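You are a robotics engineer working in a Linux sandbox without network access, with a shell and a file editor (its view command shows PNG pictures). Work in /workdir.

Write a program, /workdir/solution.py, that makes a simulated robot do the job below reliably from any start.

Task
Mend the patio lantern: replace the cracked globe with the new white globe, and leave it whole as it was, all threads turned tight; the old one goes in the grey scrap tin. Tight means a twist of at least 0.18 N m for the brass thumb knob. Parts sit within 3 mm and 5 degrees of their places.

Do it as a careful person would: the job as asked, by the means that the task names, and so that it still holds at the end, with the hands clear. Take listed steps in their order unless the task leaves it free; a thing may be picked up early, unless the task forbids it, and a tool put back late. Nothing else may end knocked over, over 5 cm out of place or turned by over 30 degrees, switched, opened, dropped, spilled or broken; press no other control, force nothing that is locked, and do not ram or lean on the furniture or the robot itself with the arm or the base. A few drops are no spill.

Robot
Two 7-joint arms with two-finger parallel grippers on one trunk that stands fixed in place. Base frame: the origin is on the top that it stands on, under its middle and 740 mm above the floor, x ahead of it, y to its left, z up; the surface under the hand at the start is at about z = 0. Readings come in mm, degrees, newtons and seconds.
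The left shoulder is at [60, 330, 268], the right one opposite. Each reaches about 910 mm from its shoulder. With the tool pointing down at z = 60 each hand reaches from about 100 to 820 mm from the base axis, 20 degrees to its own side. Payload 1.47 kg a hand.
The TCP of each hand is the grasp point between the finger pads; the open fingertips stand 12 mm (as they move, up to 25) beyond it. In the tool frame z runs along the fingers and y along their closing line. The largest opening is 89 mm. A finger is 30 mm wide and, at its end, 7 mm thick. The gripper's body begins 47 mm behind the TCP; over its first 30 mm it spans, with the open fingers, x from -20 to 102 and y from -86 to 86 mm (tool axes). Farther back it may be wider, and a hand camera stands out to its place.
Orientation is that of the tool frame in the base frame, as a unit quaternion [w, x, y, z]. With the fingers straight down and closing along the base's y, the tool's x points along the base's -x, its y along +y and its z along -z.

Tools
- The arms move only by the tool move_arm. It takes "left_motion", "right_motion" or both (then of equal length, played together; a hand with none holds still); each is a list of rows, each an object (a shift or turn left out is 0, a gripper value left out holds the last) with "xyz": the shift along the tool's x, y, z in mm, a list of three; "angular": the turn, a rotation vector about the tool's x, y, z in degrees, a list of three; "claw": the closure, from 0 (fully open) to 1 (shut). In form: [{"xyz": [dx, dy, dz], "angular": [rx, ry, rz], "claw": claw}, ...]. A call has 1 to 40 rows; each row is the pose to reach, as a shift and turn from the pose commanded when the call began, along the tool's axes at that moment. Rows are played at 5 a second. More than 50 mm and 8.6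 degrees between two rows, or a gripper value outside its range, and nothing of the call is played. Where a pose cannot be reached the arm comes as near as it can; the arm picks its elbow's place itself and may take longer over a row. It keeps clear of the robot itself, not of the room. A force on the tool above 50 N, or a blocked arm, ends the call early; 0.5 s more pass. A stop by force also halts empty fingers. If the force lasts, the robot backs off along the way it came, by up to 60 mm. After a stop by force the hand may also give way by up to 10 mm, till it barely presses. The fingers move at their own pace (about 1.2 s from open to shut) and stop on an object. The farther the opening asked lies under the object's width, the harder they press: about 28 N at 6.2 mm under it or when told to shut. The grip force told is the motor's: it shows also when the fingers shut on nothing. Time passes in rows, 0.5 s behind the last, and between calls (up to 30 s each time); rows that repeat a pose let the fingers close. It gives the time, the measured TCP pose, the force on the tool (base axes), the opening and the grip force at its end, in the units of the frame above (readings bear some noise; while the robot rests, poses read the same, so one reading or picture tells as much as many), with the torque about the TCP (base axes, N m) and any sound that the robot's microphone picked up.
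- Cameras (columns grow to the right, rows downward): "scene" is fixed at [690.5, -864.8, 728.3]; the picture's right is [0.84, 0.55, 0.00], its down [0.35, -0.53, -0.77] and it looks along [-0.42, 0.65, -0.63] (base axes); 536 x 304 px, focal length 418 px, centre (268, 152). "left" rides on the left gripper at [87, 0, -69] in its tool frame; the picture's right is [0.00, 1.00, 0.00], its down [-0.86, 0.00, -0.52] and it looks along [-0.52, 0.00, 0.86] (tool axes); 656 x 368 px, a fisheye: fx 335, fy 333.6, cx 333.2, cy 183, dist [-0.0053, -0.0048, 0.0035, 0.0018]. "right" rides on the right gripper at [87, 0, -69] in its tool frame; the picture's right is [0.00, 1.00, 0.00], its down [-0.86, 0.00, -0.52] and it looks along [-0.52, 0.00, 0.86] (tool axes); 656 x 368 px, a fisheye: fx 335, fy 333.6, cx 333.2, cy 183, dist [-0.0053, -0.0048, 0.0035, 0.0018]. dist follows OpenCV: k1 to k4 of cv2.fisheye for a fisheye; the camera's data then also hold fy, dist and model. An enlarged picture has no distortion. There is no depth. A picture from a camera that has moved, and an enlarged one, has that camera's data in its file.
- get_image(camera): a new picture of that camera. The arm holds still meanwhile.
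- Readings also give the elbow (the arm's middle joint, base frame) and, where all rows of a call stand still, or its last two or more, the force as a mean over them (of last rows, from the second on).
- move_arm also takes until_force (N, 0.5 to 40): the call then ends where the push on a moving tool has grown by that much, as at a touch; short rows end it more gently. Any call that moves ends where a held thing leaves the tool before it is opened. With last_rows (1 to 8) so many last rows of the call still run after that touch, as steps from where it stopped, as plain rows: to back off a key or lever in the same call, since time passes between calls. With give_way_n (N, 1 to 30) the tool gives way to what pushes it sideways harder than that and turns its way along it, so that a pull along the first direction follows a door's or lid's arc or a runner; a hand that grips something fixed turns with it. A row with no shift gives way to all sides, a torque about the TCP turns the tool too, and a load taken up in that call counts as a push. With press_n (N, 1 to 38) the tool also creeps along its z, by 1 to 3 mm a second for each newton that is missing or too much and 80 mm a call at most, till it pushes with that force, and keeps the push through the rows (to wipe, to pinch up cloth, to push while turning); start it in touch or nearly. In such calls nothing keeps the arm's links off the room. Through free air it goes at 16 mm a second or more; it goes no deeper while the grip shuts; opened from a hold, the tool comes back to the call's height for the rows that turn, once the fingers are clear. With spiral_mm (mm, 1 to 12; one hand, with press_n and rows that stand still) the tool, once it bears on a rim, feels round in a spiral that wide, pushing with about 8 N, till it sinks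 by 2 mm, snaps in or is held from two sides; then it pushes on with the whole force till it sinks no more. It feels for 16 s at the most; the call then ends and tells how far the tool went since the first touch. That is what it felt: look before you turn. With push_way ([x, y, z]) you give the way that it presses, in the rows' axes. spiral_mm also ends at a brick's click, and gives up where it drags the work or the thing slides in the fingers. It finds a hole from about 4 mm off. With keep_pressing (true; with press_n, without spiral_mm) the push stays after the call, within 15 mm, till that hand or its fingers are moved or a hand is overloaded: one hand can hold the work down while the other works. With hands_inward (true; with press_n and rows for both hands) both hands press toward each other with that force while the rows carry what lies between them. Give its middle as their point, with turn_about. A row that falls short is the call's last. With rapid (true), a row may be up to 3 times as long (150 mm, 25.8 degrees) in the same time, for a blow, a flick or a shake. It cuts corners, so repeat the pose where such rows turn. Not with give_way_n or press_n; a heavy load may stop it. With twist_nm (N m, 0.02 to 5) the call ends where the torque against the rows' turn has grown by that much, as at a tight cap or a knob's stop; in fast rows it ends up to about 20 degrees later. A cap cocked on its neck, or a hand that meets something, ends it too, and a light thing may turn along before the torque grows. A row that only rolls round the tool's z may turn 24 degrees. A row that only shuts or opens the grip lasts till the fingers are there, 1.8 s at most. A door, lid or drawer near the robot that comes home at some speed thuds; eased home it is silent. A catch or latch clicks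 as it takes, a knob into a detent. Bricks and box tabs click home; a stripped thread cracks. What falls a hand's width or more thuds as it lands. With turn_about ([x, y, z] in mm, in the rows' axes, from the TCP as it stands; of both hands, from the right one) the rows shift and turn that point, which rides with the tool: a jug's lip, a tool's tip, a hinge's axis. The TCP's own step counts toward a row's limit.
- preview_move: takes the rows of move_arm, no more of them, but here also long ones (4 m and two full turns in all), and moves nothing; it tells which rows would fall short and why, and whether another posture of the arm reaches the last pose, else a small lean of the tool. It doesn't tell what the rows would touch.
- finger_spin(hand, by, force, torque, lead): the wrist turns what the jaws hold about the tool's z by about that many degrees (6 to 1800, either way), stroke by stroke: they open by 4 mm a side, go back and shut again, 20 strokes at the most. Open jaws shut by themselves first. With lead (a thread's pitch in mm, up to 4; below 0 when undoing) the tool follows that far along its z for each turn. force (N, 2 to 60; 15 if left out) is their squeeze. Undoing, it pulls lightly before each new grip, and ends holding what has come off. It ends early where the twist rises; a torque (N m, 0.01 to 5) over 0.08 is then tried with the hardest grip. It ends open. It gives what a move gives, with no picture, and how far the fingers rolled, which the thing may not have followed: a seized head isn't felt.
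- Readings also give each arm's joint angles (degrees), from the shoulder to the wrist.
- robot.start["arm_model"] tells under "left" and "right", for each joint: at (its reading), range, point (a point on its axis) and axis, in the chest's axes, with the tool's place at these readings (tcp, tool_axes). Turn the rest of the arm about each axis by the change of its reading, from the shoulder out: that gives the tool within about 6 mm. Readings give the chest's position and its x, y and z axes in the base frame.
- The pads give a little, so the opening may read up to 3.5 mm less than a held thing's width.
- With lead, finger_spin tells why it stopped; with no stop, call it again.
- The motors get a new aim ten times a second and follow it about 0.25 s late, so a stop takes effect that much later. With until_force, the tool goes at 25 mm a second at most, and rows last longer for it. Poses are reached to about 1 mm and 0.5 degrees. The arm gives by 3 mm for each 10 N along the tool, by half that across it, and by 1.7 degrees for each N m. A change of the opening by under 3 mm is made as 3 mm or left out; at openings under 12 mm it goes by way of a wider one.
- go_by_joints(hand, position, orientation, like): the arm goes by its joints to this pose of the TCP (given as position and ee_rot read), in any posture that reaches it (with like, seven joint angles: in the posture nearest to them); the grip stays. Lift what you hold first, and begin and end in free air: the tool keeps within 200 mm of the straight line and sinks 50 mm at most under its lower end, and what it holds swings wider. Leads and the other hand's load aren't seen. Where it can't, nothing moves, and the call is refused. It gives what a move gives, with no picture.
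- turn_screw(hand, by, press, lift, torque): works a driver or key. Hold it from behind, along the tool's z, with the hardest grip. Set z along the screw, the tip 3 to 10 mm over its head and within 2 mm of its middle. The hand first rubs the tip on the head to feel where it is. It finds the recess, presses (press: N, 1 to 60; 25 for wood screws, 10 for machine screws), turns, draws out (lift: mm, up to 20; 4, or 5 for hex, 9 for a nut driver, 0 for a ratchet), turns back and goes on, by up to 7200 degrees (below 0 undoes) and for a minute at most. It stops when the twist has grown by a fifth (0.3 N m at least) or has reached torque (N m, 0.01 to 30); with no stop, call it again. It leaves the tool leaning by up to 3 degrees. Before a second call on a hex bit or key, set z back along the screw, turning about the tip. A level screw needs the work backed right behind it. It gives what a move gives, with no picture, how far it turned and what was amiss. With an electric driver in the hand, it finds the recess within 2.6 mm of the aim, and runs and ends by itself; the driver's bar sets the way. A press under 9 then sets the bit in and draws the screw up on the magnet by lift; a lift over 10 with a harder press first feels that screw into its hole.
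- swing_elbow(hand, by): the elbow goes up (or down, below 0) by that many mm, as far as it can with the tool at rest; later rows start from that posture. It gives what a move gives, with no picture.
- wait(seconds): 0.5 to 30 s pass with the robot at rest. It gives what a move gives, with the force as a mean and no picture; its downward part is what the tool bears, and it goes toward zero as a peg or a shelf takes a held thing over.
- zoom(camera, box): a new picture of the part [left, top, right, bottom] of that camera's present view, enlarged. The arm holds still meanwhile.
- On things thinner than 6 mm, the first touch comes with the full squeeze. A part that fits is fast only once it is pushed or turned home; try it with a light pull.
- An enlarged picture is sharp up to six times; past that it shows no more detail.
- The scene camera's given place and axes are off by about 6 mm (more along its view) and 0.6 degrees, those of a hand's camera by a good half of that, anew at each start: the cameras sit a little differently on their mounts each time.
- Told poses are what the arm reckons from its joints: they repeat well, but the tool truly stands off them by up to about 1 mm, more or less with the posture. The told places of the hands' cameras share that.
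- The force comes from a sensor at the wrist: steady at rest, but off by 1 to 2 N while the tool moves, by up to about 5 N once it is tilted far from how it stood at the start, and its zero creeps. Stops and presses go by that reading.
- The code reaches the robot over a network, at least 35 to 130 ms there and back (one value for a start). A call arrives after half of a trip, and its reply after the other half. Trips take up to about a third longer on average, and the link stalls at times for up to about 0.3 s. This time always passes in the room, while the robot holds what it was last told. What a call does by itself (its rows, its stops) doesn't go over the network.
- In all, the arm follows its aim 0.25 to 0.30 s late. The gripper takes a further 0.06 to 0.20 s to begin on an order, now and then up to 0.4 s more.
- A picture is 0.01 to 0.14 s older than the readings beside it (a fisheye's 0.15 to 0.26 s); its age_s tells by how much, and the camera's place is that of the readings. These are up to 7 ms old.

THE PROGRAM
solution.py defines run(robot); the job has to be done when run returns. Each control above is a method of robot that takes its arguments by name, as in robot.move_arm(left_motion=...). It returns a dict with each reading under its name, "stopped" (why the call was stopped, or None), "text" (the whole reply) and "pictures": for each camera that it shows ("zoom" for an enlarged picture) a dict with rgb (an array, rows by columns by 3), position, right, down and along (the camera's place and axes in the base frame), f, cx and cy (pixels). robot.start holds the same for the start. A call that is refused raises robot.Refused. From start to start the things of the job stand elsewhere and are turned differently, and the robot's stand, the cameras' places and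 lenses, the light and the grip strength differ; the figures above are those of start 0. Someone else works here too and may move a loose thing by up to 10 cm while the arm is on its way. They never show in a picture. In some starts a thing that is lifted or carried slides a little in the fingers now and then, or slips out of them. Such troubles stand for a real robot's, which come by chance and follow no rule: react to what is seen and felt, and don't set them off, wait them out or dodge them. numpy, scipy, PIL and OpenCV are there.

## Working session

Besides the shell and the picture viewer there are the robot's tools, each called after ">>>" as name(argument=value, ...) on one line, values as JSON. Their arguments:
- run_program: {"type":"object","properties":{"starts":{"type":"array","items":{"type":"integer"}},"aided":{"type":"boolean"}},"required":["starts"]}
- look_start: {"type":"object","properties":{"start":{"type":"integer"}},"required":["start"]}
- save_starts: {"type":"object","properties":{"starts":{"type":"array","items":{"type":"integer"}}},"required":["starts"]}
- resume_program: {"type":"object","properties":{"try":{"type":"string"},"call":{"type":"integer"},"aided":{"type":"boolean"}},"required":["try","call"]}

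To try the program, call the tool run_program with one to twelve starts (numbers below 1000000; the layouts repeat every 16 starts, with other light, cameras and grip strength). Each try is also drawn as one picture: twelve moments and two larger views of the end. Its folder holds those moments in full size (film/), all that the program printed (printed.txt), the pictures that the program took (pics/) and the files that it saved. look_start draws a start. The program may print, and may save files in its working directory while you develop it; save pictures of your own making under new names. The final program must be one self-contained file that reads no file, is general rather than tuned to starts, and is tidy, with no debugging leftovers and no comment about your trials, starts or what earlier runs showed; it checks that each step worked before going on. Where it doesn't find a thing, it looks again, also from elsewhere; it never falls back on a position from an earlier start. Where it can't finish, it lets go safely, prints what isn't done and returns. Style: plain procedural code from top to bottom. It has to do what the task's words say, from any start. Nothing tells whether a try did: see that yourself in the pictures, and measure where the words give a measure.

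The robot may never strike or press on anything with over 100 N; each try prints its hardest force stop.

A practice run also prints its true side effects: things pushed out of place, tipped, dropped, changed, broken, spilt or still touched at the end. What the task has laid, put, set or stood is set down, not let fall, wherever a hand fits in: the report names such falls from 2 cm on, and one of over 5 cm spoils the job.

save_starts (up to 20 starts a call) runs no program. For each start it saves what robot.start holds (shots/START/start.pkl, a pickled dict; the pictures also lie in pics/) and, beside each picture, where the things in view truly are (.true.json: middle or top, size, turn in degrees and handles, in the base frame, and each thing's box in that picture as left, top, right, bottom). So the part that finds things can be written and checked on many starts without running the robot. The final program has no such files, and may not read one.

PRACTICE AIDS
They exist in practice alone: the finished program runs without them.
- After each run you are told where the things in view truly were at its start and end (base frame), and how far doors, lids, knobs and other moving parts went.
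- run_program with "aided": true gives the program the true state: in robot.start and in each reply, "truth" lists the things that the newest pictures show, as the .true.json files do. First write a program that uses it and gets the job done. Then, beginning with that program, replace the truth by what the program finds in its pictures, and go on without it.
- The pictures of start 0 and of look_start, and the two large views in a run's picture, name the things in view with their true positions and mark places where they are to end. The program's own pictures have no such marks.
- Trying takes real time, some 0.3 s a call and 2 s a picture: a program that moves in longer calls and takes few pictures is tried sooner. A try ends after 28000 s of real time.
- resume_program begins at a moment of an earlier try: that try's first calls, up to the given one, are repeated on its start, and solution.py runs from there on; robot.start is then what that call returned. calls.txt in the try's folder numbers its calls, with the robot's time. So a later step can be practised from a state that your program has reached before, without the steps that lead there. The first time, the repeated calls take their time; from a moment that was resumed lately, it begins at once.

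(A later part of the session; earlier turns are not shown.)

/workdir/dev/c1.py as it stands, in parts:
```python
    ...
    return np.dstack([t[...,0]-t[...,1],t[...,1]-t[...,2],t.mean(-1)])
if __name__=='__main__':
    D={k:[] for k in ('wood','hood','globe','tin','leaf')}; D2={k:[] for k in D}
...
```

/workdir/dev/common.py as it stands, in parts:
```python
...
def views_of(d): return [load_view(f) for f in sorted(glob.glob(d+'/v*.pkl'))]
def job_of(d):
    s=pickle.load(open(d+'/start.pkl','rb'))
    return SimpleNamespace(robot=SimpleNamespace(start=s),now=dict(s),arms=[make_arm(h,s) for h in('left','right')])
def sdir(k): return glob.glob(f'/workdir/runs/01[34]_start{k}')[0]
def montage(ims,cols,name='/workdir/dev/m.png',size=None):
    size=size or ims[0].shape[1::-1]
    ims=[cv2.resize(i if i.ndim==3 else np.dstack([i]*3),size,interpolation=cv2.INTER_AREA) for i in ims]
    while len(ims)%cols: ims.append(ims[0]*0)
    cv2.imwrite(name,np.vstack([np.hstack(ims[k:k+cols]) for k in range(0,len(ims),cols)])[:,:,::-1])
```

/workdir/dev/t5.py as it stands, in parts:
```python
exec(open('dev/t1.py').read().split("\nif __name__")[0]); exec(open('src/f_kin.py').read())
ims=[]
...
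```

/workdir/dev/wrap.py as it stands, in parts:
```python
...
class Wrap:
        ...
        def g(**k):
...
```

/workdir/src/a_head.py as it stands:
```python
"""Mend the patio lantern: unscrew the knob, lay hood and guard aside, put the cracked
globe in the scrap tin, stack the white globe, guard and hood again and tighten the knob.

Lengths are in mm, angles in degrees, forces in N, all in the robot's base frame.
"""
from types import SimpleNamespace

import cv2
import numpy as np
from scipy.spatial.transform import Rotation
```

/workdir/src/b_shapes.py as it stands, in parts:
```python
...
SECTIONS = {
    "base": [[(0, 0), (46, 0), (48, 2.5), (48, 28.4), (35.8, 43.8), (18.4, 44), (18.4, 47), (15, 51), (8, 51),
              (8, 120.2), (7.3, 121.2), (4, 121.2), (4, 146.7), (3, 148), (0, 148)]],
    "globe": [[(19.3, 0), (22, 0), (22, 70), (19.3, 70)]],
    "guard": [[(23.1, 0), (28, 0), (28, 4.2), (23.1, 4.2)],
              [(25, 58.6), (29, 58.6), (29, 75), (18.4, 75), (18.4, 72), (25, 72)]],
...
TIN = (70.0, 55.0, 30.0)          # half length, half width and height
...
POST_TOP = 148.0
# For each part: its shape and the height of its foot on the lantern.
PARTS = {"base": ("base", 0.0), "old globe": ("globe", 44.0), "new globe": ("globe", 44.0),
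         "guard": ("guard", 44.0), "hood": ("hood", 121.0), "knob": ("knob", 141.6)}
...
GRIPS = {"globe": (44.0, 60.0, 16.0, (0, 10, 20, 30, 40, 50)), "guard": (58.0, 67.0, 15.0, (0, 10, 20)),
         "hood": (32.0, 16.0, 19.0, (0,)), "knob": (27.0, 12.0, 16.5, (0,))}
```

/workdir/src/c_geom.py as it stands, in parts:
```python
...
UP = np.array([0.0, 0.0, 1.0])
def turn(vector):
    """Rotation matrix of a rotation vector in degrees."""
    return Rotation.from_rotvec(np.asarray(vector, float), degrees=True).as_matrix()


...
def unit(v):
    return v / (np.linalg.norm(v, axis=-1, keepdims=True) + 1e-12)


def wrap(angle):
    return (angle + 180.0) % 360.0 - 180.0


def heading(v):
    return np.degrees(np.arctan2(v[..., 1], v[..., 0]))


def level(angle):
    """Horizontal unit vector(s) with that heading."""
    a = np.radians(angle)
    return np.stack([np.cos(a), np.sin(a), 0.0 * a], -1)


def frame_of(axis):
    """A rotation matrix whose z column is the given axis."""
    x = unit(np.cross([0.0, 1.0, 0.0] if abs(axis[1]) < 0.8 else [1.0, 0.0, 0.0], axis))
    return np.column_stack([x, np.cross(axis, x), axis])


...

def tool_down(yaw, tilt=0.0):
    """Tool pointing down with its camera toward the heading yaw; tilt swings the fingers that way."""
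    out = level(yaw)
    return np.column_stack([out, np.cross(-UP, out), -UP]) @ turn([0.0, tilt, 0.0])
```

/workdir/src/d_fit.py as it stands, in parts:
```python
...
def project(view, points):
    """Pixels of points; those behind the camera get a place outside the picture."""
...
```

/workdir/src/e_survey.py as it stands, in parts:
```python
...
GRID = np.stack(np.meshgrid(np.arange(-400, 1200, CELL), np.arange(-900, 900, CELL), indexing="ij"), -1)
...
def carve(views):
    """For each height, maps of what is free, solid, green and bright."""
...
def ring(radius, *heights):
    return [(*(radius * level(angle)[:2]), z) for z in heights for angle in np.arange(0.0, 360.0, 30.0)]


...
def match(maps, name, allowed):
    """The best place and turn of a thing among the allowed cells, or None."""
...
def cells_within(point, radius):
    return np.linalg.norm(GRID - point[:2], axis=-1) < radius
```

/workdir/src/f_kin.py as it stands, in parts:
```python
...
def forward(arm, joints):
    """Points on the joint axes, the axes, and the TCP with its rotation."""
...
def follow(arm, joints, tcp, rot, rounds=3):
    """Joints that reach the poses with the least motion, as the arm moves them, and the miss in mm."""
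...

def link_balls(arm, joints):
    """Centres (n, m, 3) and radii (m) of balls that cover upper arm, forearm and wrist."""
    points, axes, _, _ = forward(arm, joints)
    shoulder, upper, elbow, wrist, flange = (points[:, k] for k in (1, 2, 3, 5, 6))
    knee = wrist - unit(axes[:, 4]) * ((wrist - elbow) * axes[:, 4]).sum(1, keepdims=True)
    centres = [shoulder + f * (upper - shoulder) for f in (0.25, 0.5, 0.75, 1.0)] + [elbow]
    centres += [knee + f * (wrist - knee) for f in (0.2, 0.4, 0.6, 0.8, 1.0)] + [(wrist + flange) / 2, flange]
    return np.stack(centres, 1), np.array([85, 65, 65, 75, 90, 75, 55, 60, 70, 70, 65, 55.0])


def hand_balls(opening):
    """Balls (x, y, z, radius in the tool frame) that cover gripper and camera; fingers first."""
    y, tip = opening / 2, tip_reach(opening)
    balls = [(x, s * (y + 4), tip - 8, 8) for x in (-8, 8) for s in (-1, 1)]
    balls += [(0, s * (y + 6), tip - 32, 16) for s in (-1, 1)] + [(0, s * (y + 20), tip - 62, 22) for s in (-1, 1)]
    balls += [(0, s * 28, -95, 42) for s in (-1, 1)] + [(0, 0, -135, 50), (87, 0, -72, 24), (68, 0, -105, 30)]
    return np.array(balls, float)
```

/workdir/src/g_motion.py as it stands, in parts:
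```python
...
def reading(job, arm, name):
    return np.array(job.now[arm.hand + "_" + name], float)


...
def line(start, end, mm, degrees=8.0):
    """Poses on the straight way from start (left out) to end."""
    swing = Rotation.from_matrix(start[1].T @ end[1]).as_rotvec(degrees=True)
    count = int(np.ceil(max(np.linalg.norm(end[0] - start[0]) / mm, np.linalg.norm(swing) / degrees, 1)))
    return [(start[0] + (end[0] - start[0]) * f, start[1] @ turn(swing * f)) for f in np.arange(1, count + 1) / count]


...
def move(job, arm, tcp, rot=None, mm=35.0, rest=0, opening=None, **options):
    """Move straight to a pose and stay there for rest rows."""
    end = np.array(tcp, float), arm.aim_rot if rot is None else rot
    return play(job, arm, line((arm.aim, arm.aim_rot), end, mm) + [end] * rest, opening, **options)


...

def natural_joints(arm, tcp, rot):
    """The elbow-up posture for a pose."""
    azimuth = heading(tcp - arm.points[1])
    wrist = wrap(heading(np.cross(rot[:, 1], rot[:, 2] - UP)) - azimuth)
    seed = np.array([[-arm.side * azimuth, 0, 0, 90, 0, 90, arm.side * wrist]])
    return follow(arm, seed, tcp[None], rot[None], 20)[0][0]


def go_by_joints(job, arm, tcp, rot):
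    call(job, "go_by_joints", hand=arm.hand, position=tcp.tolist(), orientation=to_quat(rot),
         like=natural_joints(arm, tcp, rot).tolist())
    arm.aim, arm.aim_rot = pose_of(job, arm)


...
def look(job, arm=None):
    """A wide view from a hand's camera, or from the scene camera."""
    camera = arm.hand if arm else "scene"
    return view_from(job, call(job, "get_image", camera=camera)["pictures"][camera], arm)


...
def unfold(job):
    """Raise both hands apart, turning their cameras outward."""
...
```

View /workdir/dev/m.png

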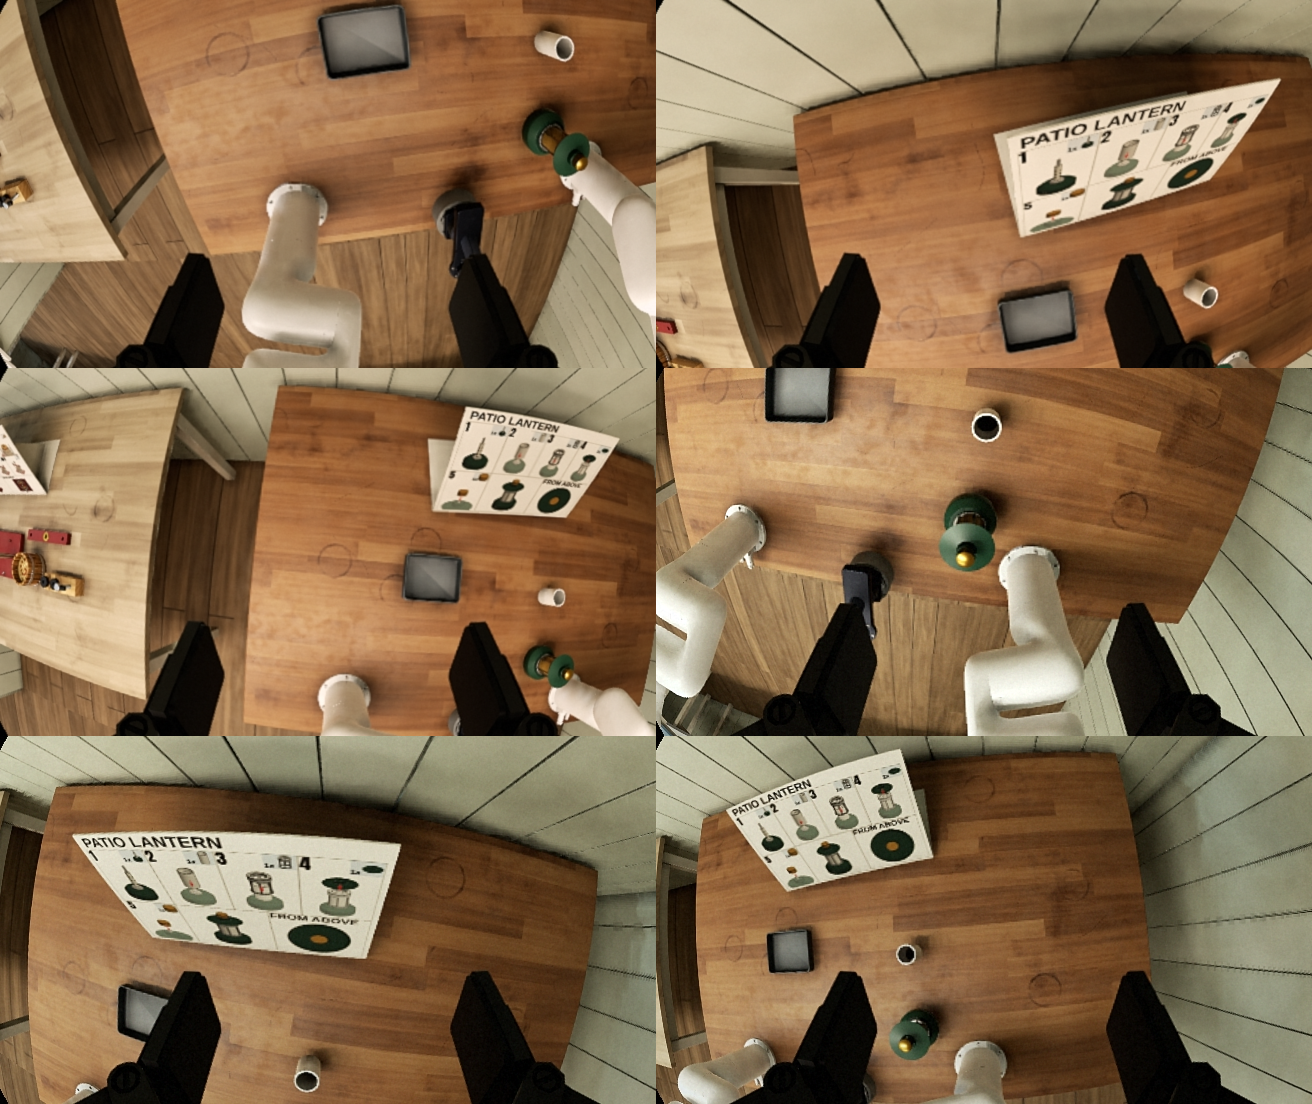

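```bash
cd /workdir; python3 - <<'E'
import re
s=open('src/f_kin.py').read()
old=s[s.index('def link_balls'):s.index('def hand_balls')]
new='''def link_balls(arm, joints):
    """Centres (n, m, 3) and radii (m) of balls that cover the arm: six for the upper arm, then elbow to wrist."""
    points, axes, _, _ = forward(arm, joints)
    shoulder, upper, elbow, wrist, flange = (points[:, k] for k in (1, 2, 3, 5, 6))
    knee = wrist - axes[:, 4] * ((wrist - elbow) * axes[:, 4]).sum(1, keepdims=True)
    inward = -arm.side * axes[:, 1]
    centres = [shoulder + f * (upper - shoulder) + mm * inward for f, mm in ((0, 0), (0, 62), (0.28, 55), (0.45, 10), (0.7, 0), (1, 0))]
    centres += [elbow] + [knee + f * (wrist - knee) for f in (0.2, 0.4, 0.6, 0.8, 1.0)] + [(wrist + flange) / 2, flange]
    return np.stack(centres, 1), np.array([65, 58, 60, 65, 60, 70, 90, 75, 55, 60, 70, 70, 65, 55.0])


def natural_joints(arm, tcp, rot):
    """The elbow-up postures for poses, and by how many mm they miss."""
    azimuth = heading(tcp - arm.points[1])
    seed = np.tile([0.0, 0.0, 0.0, 80.0, 0.0, 80.0, 0.0], (len(tcp), 1))
    seed[:, 0], seed[:, 6] = -arm.side * azimuth, arm.side * wrap(yaw_of(rot) - azimuth)
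    return follow(arm, seed, tcp, rot, 12)


'''
s=s.replace(old,new); open('src/f_kin.py','w').write(s)
s=open('src/g_motion.py').read()
old=s[s.index('def natural_joints'):s.index('def go_by_joints')]
s=s.replace(old,'').replace('natural_joints(arm, tcp, rot).tolist()','natural_joints(arm, tcp[None], rot[None])[0][0].tolist()')
open('src/g_motion.py','w').write(s)
s=open('src/c_geom.py').read()
old=s[s.index('def tool_down'):]
new='''def tool_down(yaw, tilt=0.0):
    """Tool(s) pointing down with the camera toward the heading yaw; tilt swings the fingers that way."""
    yaw, tilt = np.broadcast_arrays(yaw, tilt)
    out, cos, sin = level(yaw), np.cos(np.radians(tilt))[..., None], np.sin(np.radians(tilt))[..., None]
    return np.stack([out * cos + UP * sin, np.cross(-UP, out), out * sin - UP * cos], -1)


def yaw_of(rot):
    return heading(np.cross(UP, rot[..., 1]))


def tilt_of(rot):
    return np.degrees(np.arctan2(rot[..., 2, 0], -rot[..., 2, 2]))
'''
s=s.replace(old,new); open('src/c_geom.py','w').write(s)
E
python3 - <<'E'
exec(open('/workdir/dev/common.py').read())
def old(yaw,tilt):
    out=level(yaw); return np.column_stack([out, np.cross(-UP, out), -UP]) @ turn([0.0, tilt, 0.0])
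print(abs(old(33.,21)-tool_down(33.,21)).max(), yaw_of(tool_down(33.,21)), tilt_of(tool_down(33.,21)), tool_down(np.zeros((4,2)),5).shape)
ims=[]
for k,idx in ((8,(0,3,5,6)),):
    V=views_of(sdir(k)); j=job_of(sdir(k))
    for i in idx:
        v=V[i]; im=v.rgb.copy()
        for a in j.arms:
            c,r=link_balls(a,np.array([v.now[a.hand+'_joint angles']]))
            for p,q in zip(c[0][:8],r):
                w=unit(p-v.at); F=frame_of(w); u=project(v,p+level(np.arange(0,361,15.))@F.T*q)
                if (abs(u)<3000).all(): cv2.polylines(im,[u.astype(np.int32)],0,(0,0,255),1)
        ims.append(im)
montage(ims,2,size=(560,314))
E
```

```text
1.1102230246251565e-16 33.0 21.0 (4, 2, 3, 3)
```

View /workdir/dev/m.png

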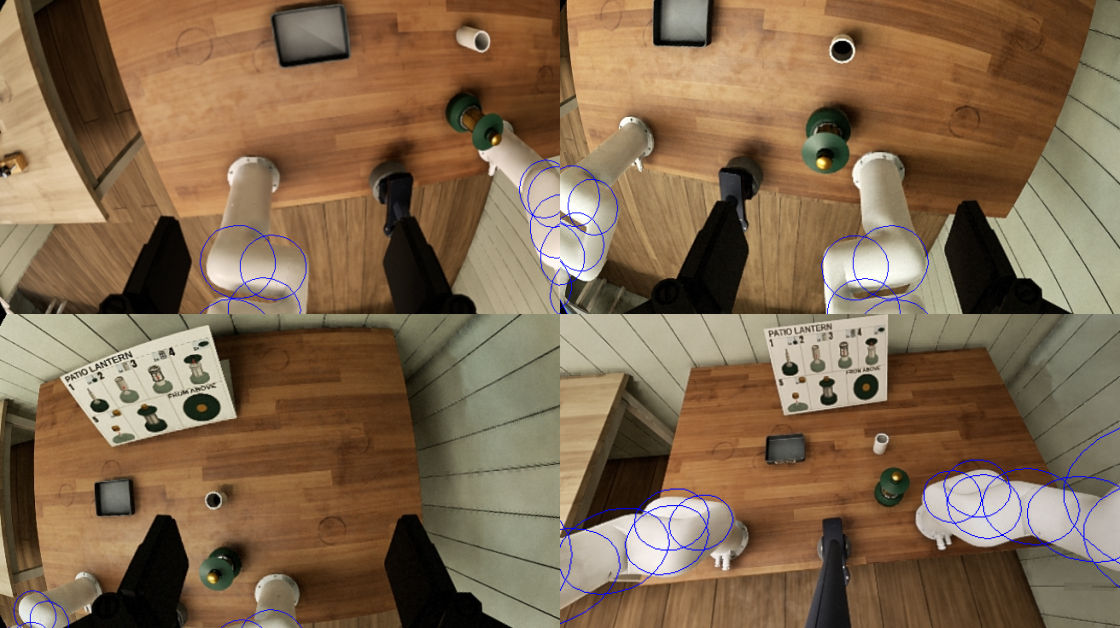

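```bash
cd /workdir; cat > src/h_plan.py <<'E'

# ---------------------------------------------------------------- keeping clear

MARGIN = 25.0
WRISTS = np.arange(-135.0, 136.0, 15.0)    # turns of the camera away from the arm's own direction
FAIR = 4.0                                 # a pose that costs less needs no second thought


def bulk(shape):
    """Radius and height of the cylinder round a shape."""
    return np.vstack(SECTIONS[shape]).max(0)


def outside(*excess):
    """Signed distance to a block, from how far points lie beyond its faces."""
    excess = np.stack(excess, -1)
    return np.linalg.norm(np.maximum(excess, 0), axis=-1) + np.minimum(excess.max(-1), 0)


def cylinder_gap(points, foot, axis, radius, height):
    z = (points - foot) @ axis
    r = np.sqrt(np.maximum(((points - foot) ** 2).sum(-1) - z * z, 0.0))
    return outside(r - radius, abs(z - height / 2) - height / 2)


def ball_gap(points, centres, radii):
    return (np.linalg.norm(points[..., None, :] - centres, axis=-1) - radii).min(-1)


def thing_gap(job, points, skip=()):
    """Distance from points to the nearest thing on the table, or to the robot's feet and mast."""
    gaps = [cylinder_gap(points, foot, axis, *bulk(shape)) for name, (shape, foot, axis) in job.parts.items() if name not in skip]
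    gaps += [cylinder_gap(points, arm.points[1] * [1, 1, 0], UP, 62, 230) for arm in job.arms]
    gaps.append(cylinder_gap(points, np.zeros(3), UP, 62, 130))
    gaps.append(cylinder_gap(points, np.array([-15.0, 0, 100]), unit(np.array([-135.0, 0, 650])), 32, 700))
    if job.tin and "tin" not in skip:
        _, foot, way = job.tin
        gaps.append(outside(*np.moveaxis(abs((points - foot) @ np.column_stack([way, np.cross(UP, way), UP])) - TIN, -1, 0)))
    if job.leaflet:
        foot, yaw = job.leaflet
        x, y, z = np.moveaxis((points - foot) @ turn([0, 0, yaw]), -1, 0)
        gaps.append(outside(abs(x) - 210, np.maximum.reduce([0.5 * z - 0.866 * (y + 96), y + 0.147 * z - 96, z - 265])) - 8)
    return np.min(gaps, axis=0)


def beyond(hull, points):
    """How far points lie outside a convex hull on the table."""
    return (points[..., :2] @ hull.equations[:, :2].T + hull.equations[:, 2]).max(-1)


def load_balls(arm):
    """Points round both ends of the held part, in the tool frame, with radius 0."""
    if not arm.holds:
        return np.zeros((0, 4))
    shape, foot, axis = arm.grip
    radius, height = bulk(shape)
    points = foot + np.array(ring(radius, 0, height))[::2] @ frame_of(axis).T
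    return np.column_stack([points, np.zeros(len(points))])


def pose_cost(job, arm, tcp, rot, opening, skip=(), load=np.zeros((0, 4))):
    """For an array of poses: how near each comes to anything, or to the end of the arm's reach. 0 is best."""
    shape = tcp.shape[:-1]
    tcp, rot = tcp.reshape(-1, 3), np.broadcast_to(rot, shape + (3, 3)).reshape(-1, 3, 3)
    joints, miss = natural_joints(arm, tcp, rot)
    links, link_radii = link_balls(arm, joints)
    local = np.vstack([load, hand_balls(opening)])
    hand = tcp[:, None] + local[:, :3] @ rot.transpose(0, 2, 1)
    centres, radii = np.hstack([hand, links[:, 6:]]), np.append(local[:, 3], link_radii[6:])

    other = next(a for a in job.arms if a is not arm)
    other_links, other_radii = link_balls(other, reading(job, other, "joint angles")[None])
    other_hand = hand_balls(89.0)
    other_centres = np.vstack([other_links[0], other.aim + other_hand[:, :3] @ other.aim_rot.T])
    gap = np.minimum(thing_gap(job, centres, skip), ball_gap(centres, other_centres, np.append(other_radii, other_hand[:, 3])))
    gap = np.minimum(gap, 15 - beyond(job.room, centres))
    gap[:, len(load) + 8:] = np.minimum(gap, centres[..., 2])[:, len(load) + 8:]
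    own = ball_gap(hand, links[:, None, :7], link_radii[:7]) - local[:, 3]
    gap = np.minimum((gap - radii).min(1), own.min(1))

    stretch = np.linalg.norm(links[:, 11] - links[:, 0], axis=1)
    slack = np.minimum(joints - arm.limits[:, 0], arm.limits[:, 1] - joints).min(1)
    excess = np.maximum([(MARGIN - gap) / 10, (stretch - 610) / 20, (10 - slack) / 5, miss], 0)
    return (excess ** 2).sum(0).reshape(shape)


def azimuth_of(arm, point):
    return heading(point - arm.points[1])


def cheapest_way(cost, start, end):
    """The cheapest chain of neighbouring cells from start to end."""
    total = np.full(cost.shape, np.inf)
    total[start] = 0.0
    for _ in range(2 * sum(cost.shape)):
        total = np.minimum(total, minimum_filter(total, 3, mode="nearest") + cost)
    way = [end]
    while way[-1] != start:
        corner = np.maximum(np.array(way[-1]) - 1, 0)
        around = total[tuple(slice(low, cell + 2) for low, cell in zip(corner, way[-1]))]
        way.append(tuple(corner + np.unravel_index(around.argmin(), around.shape)))
    return tuple(np.array(way[::-1]).T)


def route(job, arm, tcp, rot, opening):
    """Poses that lead round the shoulder to a pose, clear of things and, with a load, low. Also their worst cost."""
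    shoulder = arm.points[1] * [1, 1, 0]
    first, last = (np.array([azimuth_of(arm, p), np.linalg.norm((p - shoulder)[:2]), wrap(yaw_of(r) - azimuth_of(arm, p)), tilt_of(r)])
                   for p, r in ((arm.aim, arm.aim_rot), (tcp, rot)))
    count = int(max(np.linalg.norm((tcp - arm.aim)[:2]) / 30, *abs(last - first)[[0, 2, 3]] / 12)) + 3
    share = np.linspace(0, 1, count)[:, None, None]
    azimuth, radius, wrist, tilt = (a + (b - a) * share for a, b in zip(first, last))
    bends = np.arange(-3, 4)[:, None] * min(4.0 * count, 50.0)
    load = load_balls(arm)
    floor = min(arm.aim[2], tcp[2], *(40 - load[:, :3] @ rot[2]).max(keepdims=True)) if arm.holds else min(arm.aim[2], tcp[2])
    heights = np.unique([*np.arange(floor, 520, 25.0), arm.aim[2], tcp[2]])
    places = shoulder + level(azimuth) * (radius + bends * np.sin(np.pi * share))[..., None] + UP * heights[:, None]
    rots = tool_down(azimuth + wrist, tilt)
    cost = pose_cost(job, arm, places, rots, opening, [arm.holds], load)
    ends = [(k, 3, int(np.searchsorted(heights, z))) for k, z in ((0, arm.aim[2]), (count - 1, tcp[2]))]
    way = cheapest_way(cost + 0.05 + 0.0004 * heights + 0.0004 * abs(bends), *ends)

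    points = np.vstack([arm.aim, places[way], tcp])
    points = (points[:-2] + 4 * points[1:-1] + points[2:]) / 6
    corners = [(arm.aim, arm.aim_rot), *zip(points[1:-1], rots[way[0][1:-1], 0, 0]), (tcp, rot)]
    return [pose for a, b in zip(corners, corners[1:]) for pose in line(a, b, 45.0)], float(cost[way].max())


def parts_on_lantern(job):
    return [name for name, (_, foot, _) in job.parts.items() if np.linalg.norm((foot - job.parts["base"][1])[:2]) < 12]


def stances(job, arm, name, foot):
    """For each tilt that the part allows: the cost and best tool rotation to hold it standing at foot and to lift it."""
    width, height, depth, tilts = GRIPS[PARTS[name][0]]
    skip, rise = [name, "tin"] if foot[2] > 2 else [name], 60.0
    if foot[2] > 30:
        skip, rise = parts_on_lantern(job) + [name], POST_TOP + 12 - foot[2]
    tilts = np.array(tilts, float)[:, None]
    rots = tool_down(azimuth_of(arm, foot) + WRISTS, tilts)
    tcps = foot + UP * (height + np.array([0, rise])[:, None, None, None]) - depth * rots[..., 2]
    cost = pose_cost(job, arm, tcps, rots, min(width + 30, 89), skip).sum(0) + (WRISTS / 150) ** 2 + (tilts / 40) ** 2
    return cost.min(1), rots[np.arange(len(rots)), cost.argmin(1)]


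def best_grip(job, arms, name, *feet):
    """The cheapest way for one of the arms to hold a part at all these places: cost, arm and rotations."""
    choices = []
    for arm in arms:
        costs, rots = zip(*(stances(job, arm, name, foot) for foot in feet))
        k = np.sum(costs, axis=0).argmin()
        choices.append((float(np.sum(costs, axis=0)[k]), arm, [r[k] for r in rots]))
    return min(choices, key=lambda choice: choice[0])


def free_swing(job, arm):
    """The widest range of WRISTS through which the hand can turn the knob, and the cost there."""
    foot = job.parts["base"][1]
    tcps = foot + UP * np.array([168.0, 185.0])[:, None, None] + np.zeros((len(WRISTS), 3))
    cost = pose_cost(job, arm, tcps, tool_down(azimuth_of(arm, foot) + WRISTS), 45.0, parts_on_lantern(job)).max(0)
    low = high = (cost + (WRISTS / 150) ** 2).argmin()
    free = np.append(cost < cost[low] + 1.0, False)
    while free[low - 1]:
        low -= 1
    while free[high + 1]:
        high += 1
    return WRISTS[low], WRISTS[high], float(cost[low:high + 1].min())


def free_spots(job, name, *near):
    """Places on the table where a part can stand well apart from the rest, the handiest first."""
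    spots = np.dstack([GRID, np.zeros(GRID.shape[:2])])[::4, ::4][job.table[::4, ::4]]
    gap = thing_gap(job, spots + UP * 20, [name]) - bulk(PARTS[name][0])[0]
    way = sum(np.linalg.norm((spots - point)[:, :2], axis=1) for point in near) / len(near)
    order = np.argsort(way + 6 * np.maximum(60 - gap, 0))
    chosen = []
    for spot in spots[order][gap[order] > 30]:
        if len(chosen) < 24 and all(np.linalg.norm(spot - other) > 50 for other in chosen):
            chosen.append(spot)
    return chosen
E
sed -i 's/^from scipy.spatial.transform import Rotation/from scipy.ndimage import minimum_filter\nfrom scipy.spatial import ConvexHull\nfrom scipy.spatial.transform import Rotation/' src/a_head.py
cat > src/i_survey.py <<'E'

# ---------------------------------------------------------------- the survey

# Poses (x, y toward the arm's side, z, yaw toward that side, tilt) from which a hand surveys; it rests in the last.
LOOKOUTS = [(350, 200, 500, -10, 0), (600, 200, 500, -10, 31), (330, 340, 680, 0, 35)]
MORE_LOOKOUTS = [(480, 260, 620, 35, 15), (330, 160, 560, -60, 0), LOOKOUTS[-1]]


def lookout_pose(arm, x, y, z, yaw, tilt):
    return np.array([x, y * arm.side, z], float), tool_down(yaw * arm.side, tilt)


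def place_things(job, views):
    """Find the things in wide views and note them in job. Gives the names of those that are missing."""
    maps = carve(views)
    allowed = np.any([cells_within(arm.points[1], 950) for arm in job.arms], axis=0)
    allowed &= (GRID[..., 0] > -50) & (abs(GRID[..., 1]) < 700) & ~cells_within(np.zeros(3), 60)
    for arm in job.arms:
        allowed &= ~cells_within(arm.points[1], 80)
    found = {}
    for name, radius in (("leaflet", 90), ("lantern", 65), ("tin", 70), ("new globe", 0)):
        found[name] = match(maps, name, allowed)
        if found[name]:
            allowed &= ~cells_within(found[name][0], radius)
    missing = [name for name in ("lantern", "tin", "new globe") if not found[name]]
    if missing:
        return missing

    job.parts = {name: (shape, found["lantern"][0] + UP * z, UP) for name, (shape, z) in PARTS.items()}
    job.parts["new globe"] = "globe", found["new globe"][0], UP
    job.tin = "tin", found["tin"][0], level(found["tin"][1])
    job.leaflet = found["leaflet"] and found["leaflet"][:2]

    # The table spans at least what stands on it, and the room at least the robot and the wood in view.
    standing = [arm.points[1] + [0, s * 50, 0] for arm in job.arms for s in (-1, 1)]
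    standing += [found[name][0] + 50 * level(angle) for name in found if found[name] for angle in range(0, 360, 45)]
    bare = (maps["free"][0] > 0.5).astype(np.uint8)
    job.table = (beyond(ConvexHull(np.array(standing)[:, :2]), GRID) < -45) & (cv2.blur(bare.astype(float), (15, 15)) > 0.95)
    wood = GRID[cv2.erode(bare, np.ones((3, 3))) > 0]
    job.room = ConvexHull(np.vstack([wood, [(x, y) for x in (-200, 300) for y in (-480, 480)]]))
    return []


def survey(job):
    unfold(job)
    views = []
    for lookouts in (LOOKOUTS, MORE_LOOKOUTS):
        for arm in job.arms:
            if lookouts is LOOKOUTS:
                go_by_joints(job, arm, *lookout_pose(arm, *lookouts[0]))
            for lookout in lookouts:
                move(job, arm, *lookout_pose(arm, *lookout), rest=1)
                views.append(look(job, arm))
        missing = place_things(job, views)
        if not missing:
            return
    raise Failure("could not find the " + " and the ".join(missing))


def choose_worker(job):
    """The arm that is better placed for the work at the lantern."""
    def cost(arm):
        low, high, least = free_swing(job, arm)
        distance = np.linalg.norm((job.parts["base"][1] - arm.points[1])[:2])
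        return least + (270 - (high - low)) / 60 + abs(distance - 400) / 200
    return min(job.arms, key=cost)
E
cat > dev/p1.py <<'E'
exec(open('/workdir/dev/common.py').read())
def mkjob(k):
    V=views_of(sdir(k)); job=job_of(sdir(k)); job.now.update(V[-1].now)
    assert not place_things(job,V[:6])
    for a in job.arms:
        a.aim,a.aim_rot=lookout_pose(a,*LOOKOUTS[-1]); job.now[a.hand+'_joint angles']=natural_joints(a,a.aim[None],a.aim_rot[None])[0][0]
    return job
def desc(g,*feet): return '%s %.1f t%.0f w%s'%(g[1].hand[0],g[0],tilt_of(g[2][0]),[int(round(wrap(yaw_of(r)-azimuth_of(g[1],f)))) for r,f in zip(g[2],feet)])
if __name__=='__main__':
  for k in map(int,sys.argv[1:] or range(16)):
    job=mkjob(k); t0=time.time(); w=choose_worker(job); L=job.parts['base'][1]
    out='%2d %s %s'%(k,w.hand[0],[tuple(round(x) for x in free_swing(job,a)) for a in job.arms])
    for n in ('knob','hood','guard'):
        f=job.parts[n][1]; S=free_spots(job,n,f)
        c=[(best_grip(job,[w],n,f,s),s) for s in S[:8]]; g,s=min(c,key=lambda x:x[0][0]+np.linalg.norm((x[1]-f)[:2])/100)
        job.parts[n]=(n,s,UP); out+=' |%s d%.0f %s'%(n[0],np.linalg.norm((s-f)[:2]),desc(g,f,s))
    f=job.parts['old globe'][1]; T=job.tin[1]+UP*4
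    out+=' |old '+desc(best_grip(job,[w],'old globe',f,T),f,T)+' or '+desc(best_grip(job,job.arms,'old globe',T),T)
    job.parts['old globe']=('globe',T,UP); G=job.parts['new globe'][1]
    out+=' |new '+desc(best_grip(job,[w],'new globe',G,f),G,f)+' or '+desc(best_grip(job,job.arms,'new globe',G),G)
    print(out.replace(', ',','),'%.1fs'%(time.time()-t0))
E
python3 dev/p1.py
```

```text
 0 r [(45,90,19122),(-135,135,0)] |k d147 r 0.0 t0 w[0,0] |h d135 r 0.0 t0 w[0,30] |g d150 r 0.8 t10 w[0,120] |old r 0.0 t0 w[0,0] or l 0.0 t0 w[0] |new r 0.0 t0 w[0,0] or r 0.0 t0 w[0] 0.9s
 1 r [(-15,0,8483),(-135,135,0)] |k d131 r 0.1 t0 w[0,30] |h d155 r 0.0 t0 w[0,0] |g d183 r 0.0 t0 w[0,0] |old r 0.0 t0 w[0,0] or r 0.0 t0 w[0] |new r 2.2 t40 w[0,0] or l 0.6 t30 w[0] 0.9s
 2 l [(-135,135,0),(-75,75,1276)] |k d129 l 0.1 t0 w[0,-45] |h d157 l 0.0 t0 w[0,-30] |g d215 l 0.0 t0 w[0,0] |old l 2.0 t40 w[0,0] or r 0.6 t30 w[0] |new l 0.0 t0 w[0,0] or r 0.0 t0 w[0] 0.9s
 3 r [(-30,135,0),(-135,135,0)] |k d123 r 0.1 t0 w[0,-15] |h d152 r 0.0 t0 w[0,0] |g d217 r 0.0 t0 w[0,0] |old r 0.0 t0 w[0,0] or l 0.0 t0 w[0] |new r 0.0 t0 w[0,0] or l 0.0 t0 w[0] 0.9s
 4 r [(-135,135,0),(-135,135,0)] |k d139 r 0.0 t0 w[0,15] |h d152 r 0.0 t0 w[0,0] |g d134 r 0.0 t0 w[0,30] |old r 0.0 t0 w[0,0] or l 0.0 t0 w[0] |new r 0.0 t0 w[0,0] or r 0.0 t0 w[0] 0.9s
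 5 r [(-135,135,4),(-135,135,0)] |k d128 r 0.4 t0 w[0,45] |h d245 r 0.0 t0 w[0,0] |g d291 r 0.0 t0 w[0,0] |old r 0.0 t0 w[0,0] or r 0.0 t0 w[0] |new r 0.0 t0 w[0,0] or l 0.0 t0 w[0] 0.9s
 6 l [(-135,135,0),(-135,135,0)] |k d120 l 0.2 t0 w[0,-60] |h d200 l 0.0 t0 w[0,0] |g d171 l 0.2 t0 w[0,0] |old l 2.1 t40 w[-45,0] or r 0.6 t30 w[0] |new l 0.0 t0 w[-15,0] or l 0.0 t0 w[-15] 0.9s
 7 l [(-135,135,0),(-135,135,2)] |k d121 l 0.1 t0 w[0,0] |h d150 l 0.0 t0 w[0,0] |g d128 l 0.1 t0 w[0,-45] |old l 2.0 t30 w[0,0] or r 0.6 t30 w[0] |new l 0.0 t0 w[0,0] or r 0.0 t0 w[0] 0.9s
 8 r [(90,135,0),(-135,135,0)] |k d125 r 0.2 t0 w[0,0] |h d138 r 1.0 t0 w[0,-90] |g d211 r 1.1 t20 w[-120,0] |old r 1.1 t20 w[-120,0] or r 0.0 t0 w[0] |new r 1.2 t20 w[45,-120] or r 0.0 t0 w[0] 0.8s
 9 r [(-135,-135,8801),(-135,135,0)] |k d120 r 0.1 t0 w[0,30] |h d147 r 0.0 t0 w[0,0] |g d175 r 0.0 t0 w[0,0] |old r 0.0 t0 w[0,0] or l 0.0 t0 w[0] |new r 0.1 t10 w[0,0] or r 0.1 t10 w[0] 0.9s
10 r [(-135,-135,13932),(-135,135,0)] |k d133 r 0.0 t0 w[0,30] |h d152 r 0.0 t0 w[0,0] |g d216 r 0.0 t0 w[0,0] |old r 0.0 t0 w[0,0] or l 0.0 t0 w[0] |new r 0.5 t20 w[0,0] or l 0.0 t0 w[0] 0.9s
11 r [(-135,135,0),(-135,135,0)] |k d120 r 0.0 t0 w[0,-15] |h d148 r 0.0 t0 w[0,0] |g d129 r 0.0 t0 w[0,0] |old r 1.1 t30 w[0,0] or r 0.6 t30 w[0] |new r 0.0 t0 w[0,0] or r 0.0 t0 w[0] 0.9s
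12 r [(-135,135,0),(-135,135,0)] |k d122 r 0.0 t0 w[0,15] |h d165 r 0.0 t0 w[0,0] |g d216 r 0.0 t0 w[0,0] |old r 0.8 t20 w[-75,0] or l 0.0 t0 w[0] |new r 3.2 t20 w[135,-75] or r 2.5 t40 w[120] 0.9s
13 r [(-15,135,0),(-135,135,0)] |k d121 r 0.0 t0 w[0,0] |h d137 r 0.0 t0 w[0,0] |g d153 r 0.2 t0 w[0,0] |old r 0.3 t0 w[0,0] or r 0.0 t0 w[0] |new r 3.1 t40 w[-135,-75] or r 1.8 t40 w[-135] 0.8s
14 l [(-135,135,0),(-135,-90,516)] |k d127 l 0.0 t0 w[0,0] |h d151 l 0.0 t0 w[0,0] |g d146 l 0.0 t0 w[0,-30] |old l 2.0 t40 w[0,0] or r 0.6 t30 w[0] |new l 0.0 t0 w[0,0] or l 0.0 t0 w[0] 0.8s
15 r [(120,135,16598),(-135,135,5)] |k d151 r 10.3 t0 w[15,0] |h d214 r 15.8 t0 w[30,0] |g d237 r 0.4 t10 w[0,0] |old r 0.3 t10 w[0,0] or l 0.0 t0 w[0] |new r 0.3 t10 w[0,0] or r 0.0 t0 w[0] 0.9s
```

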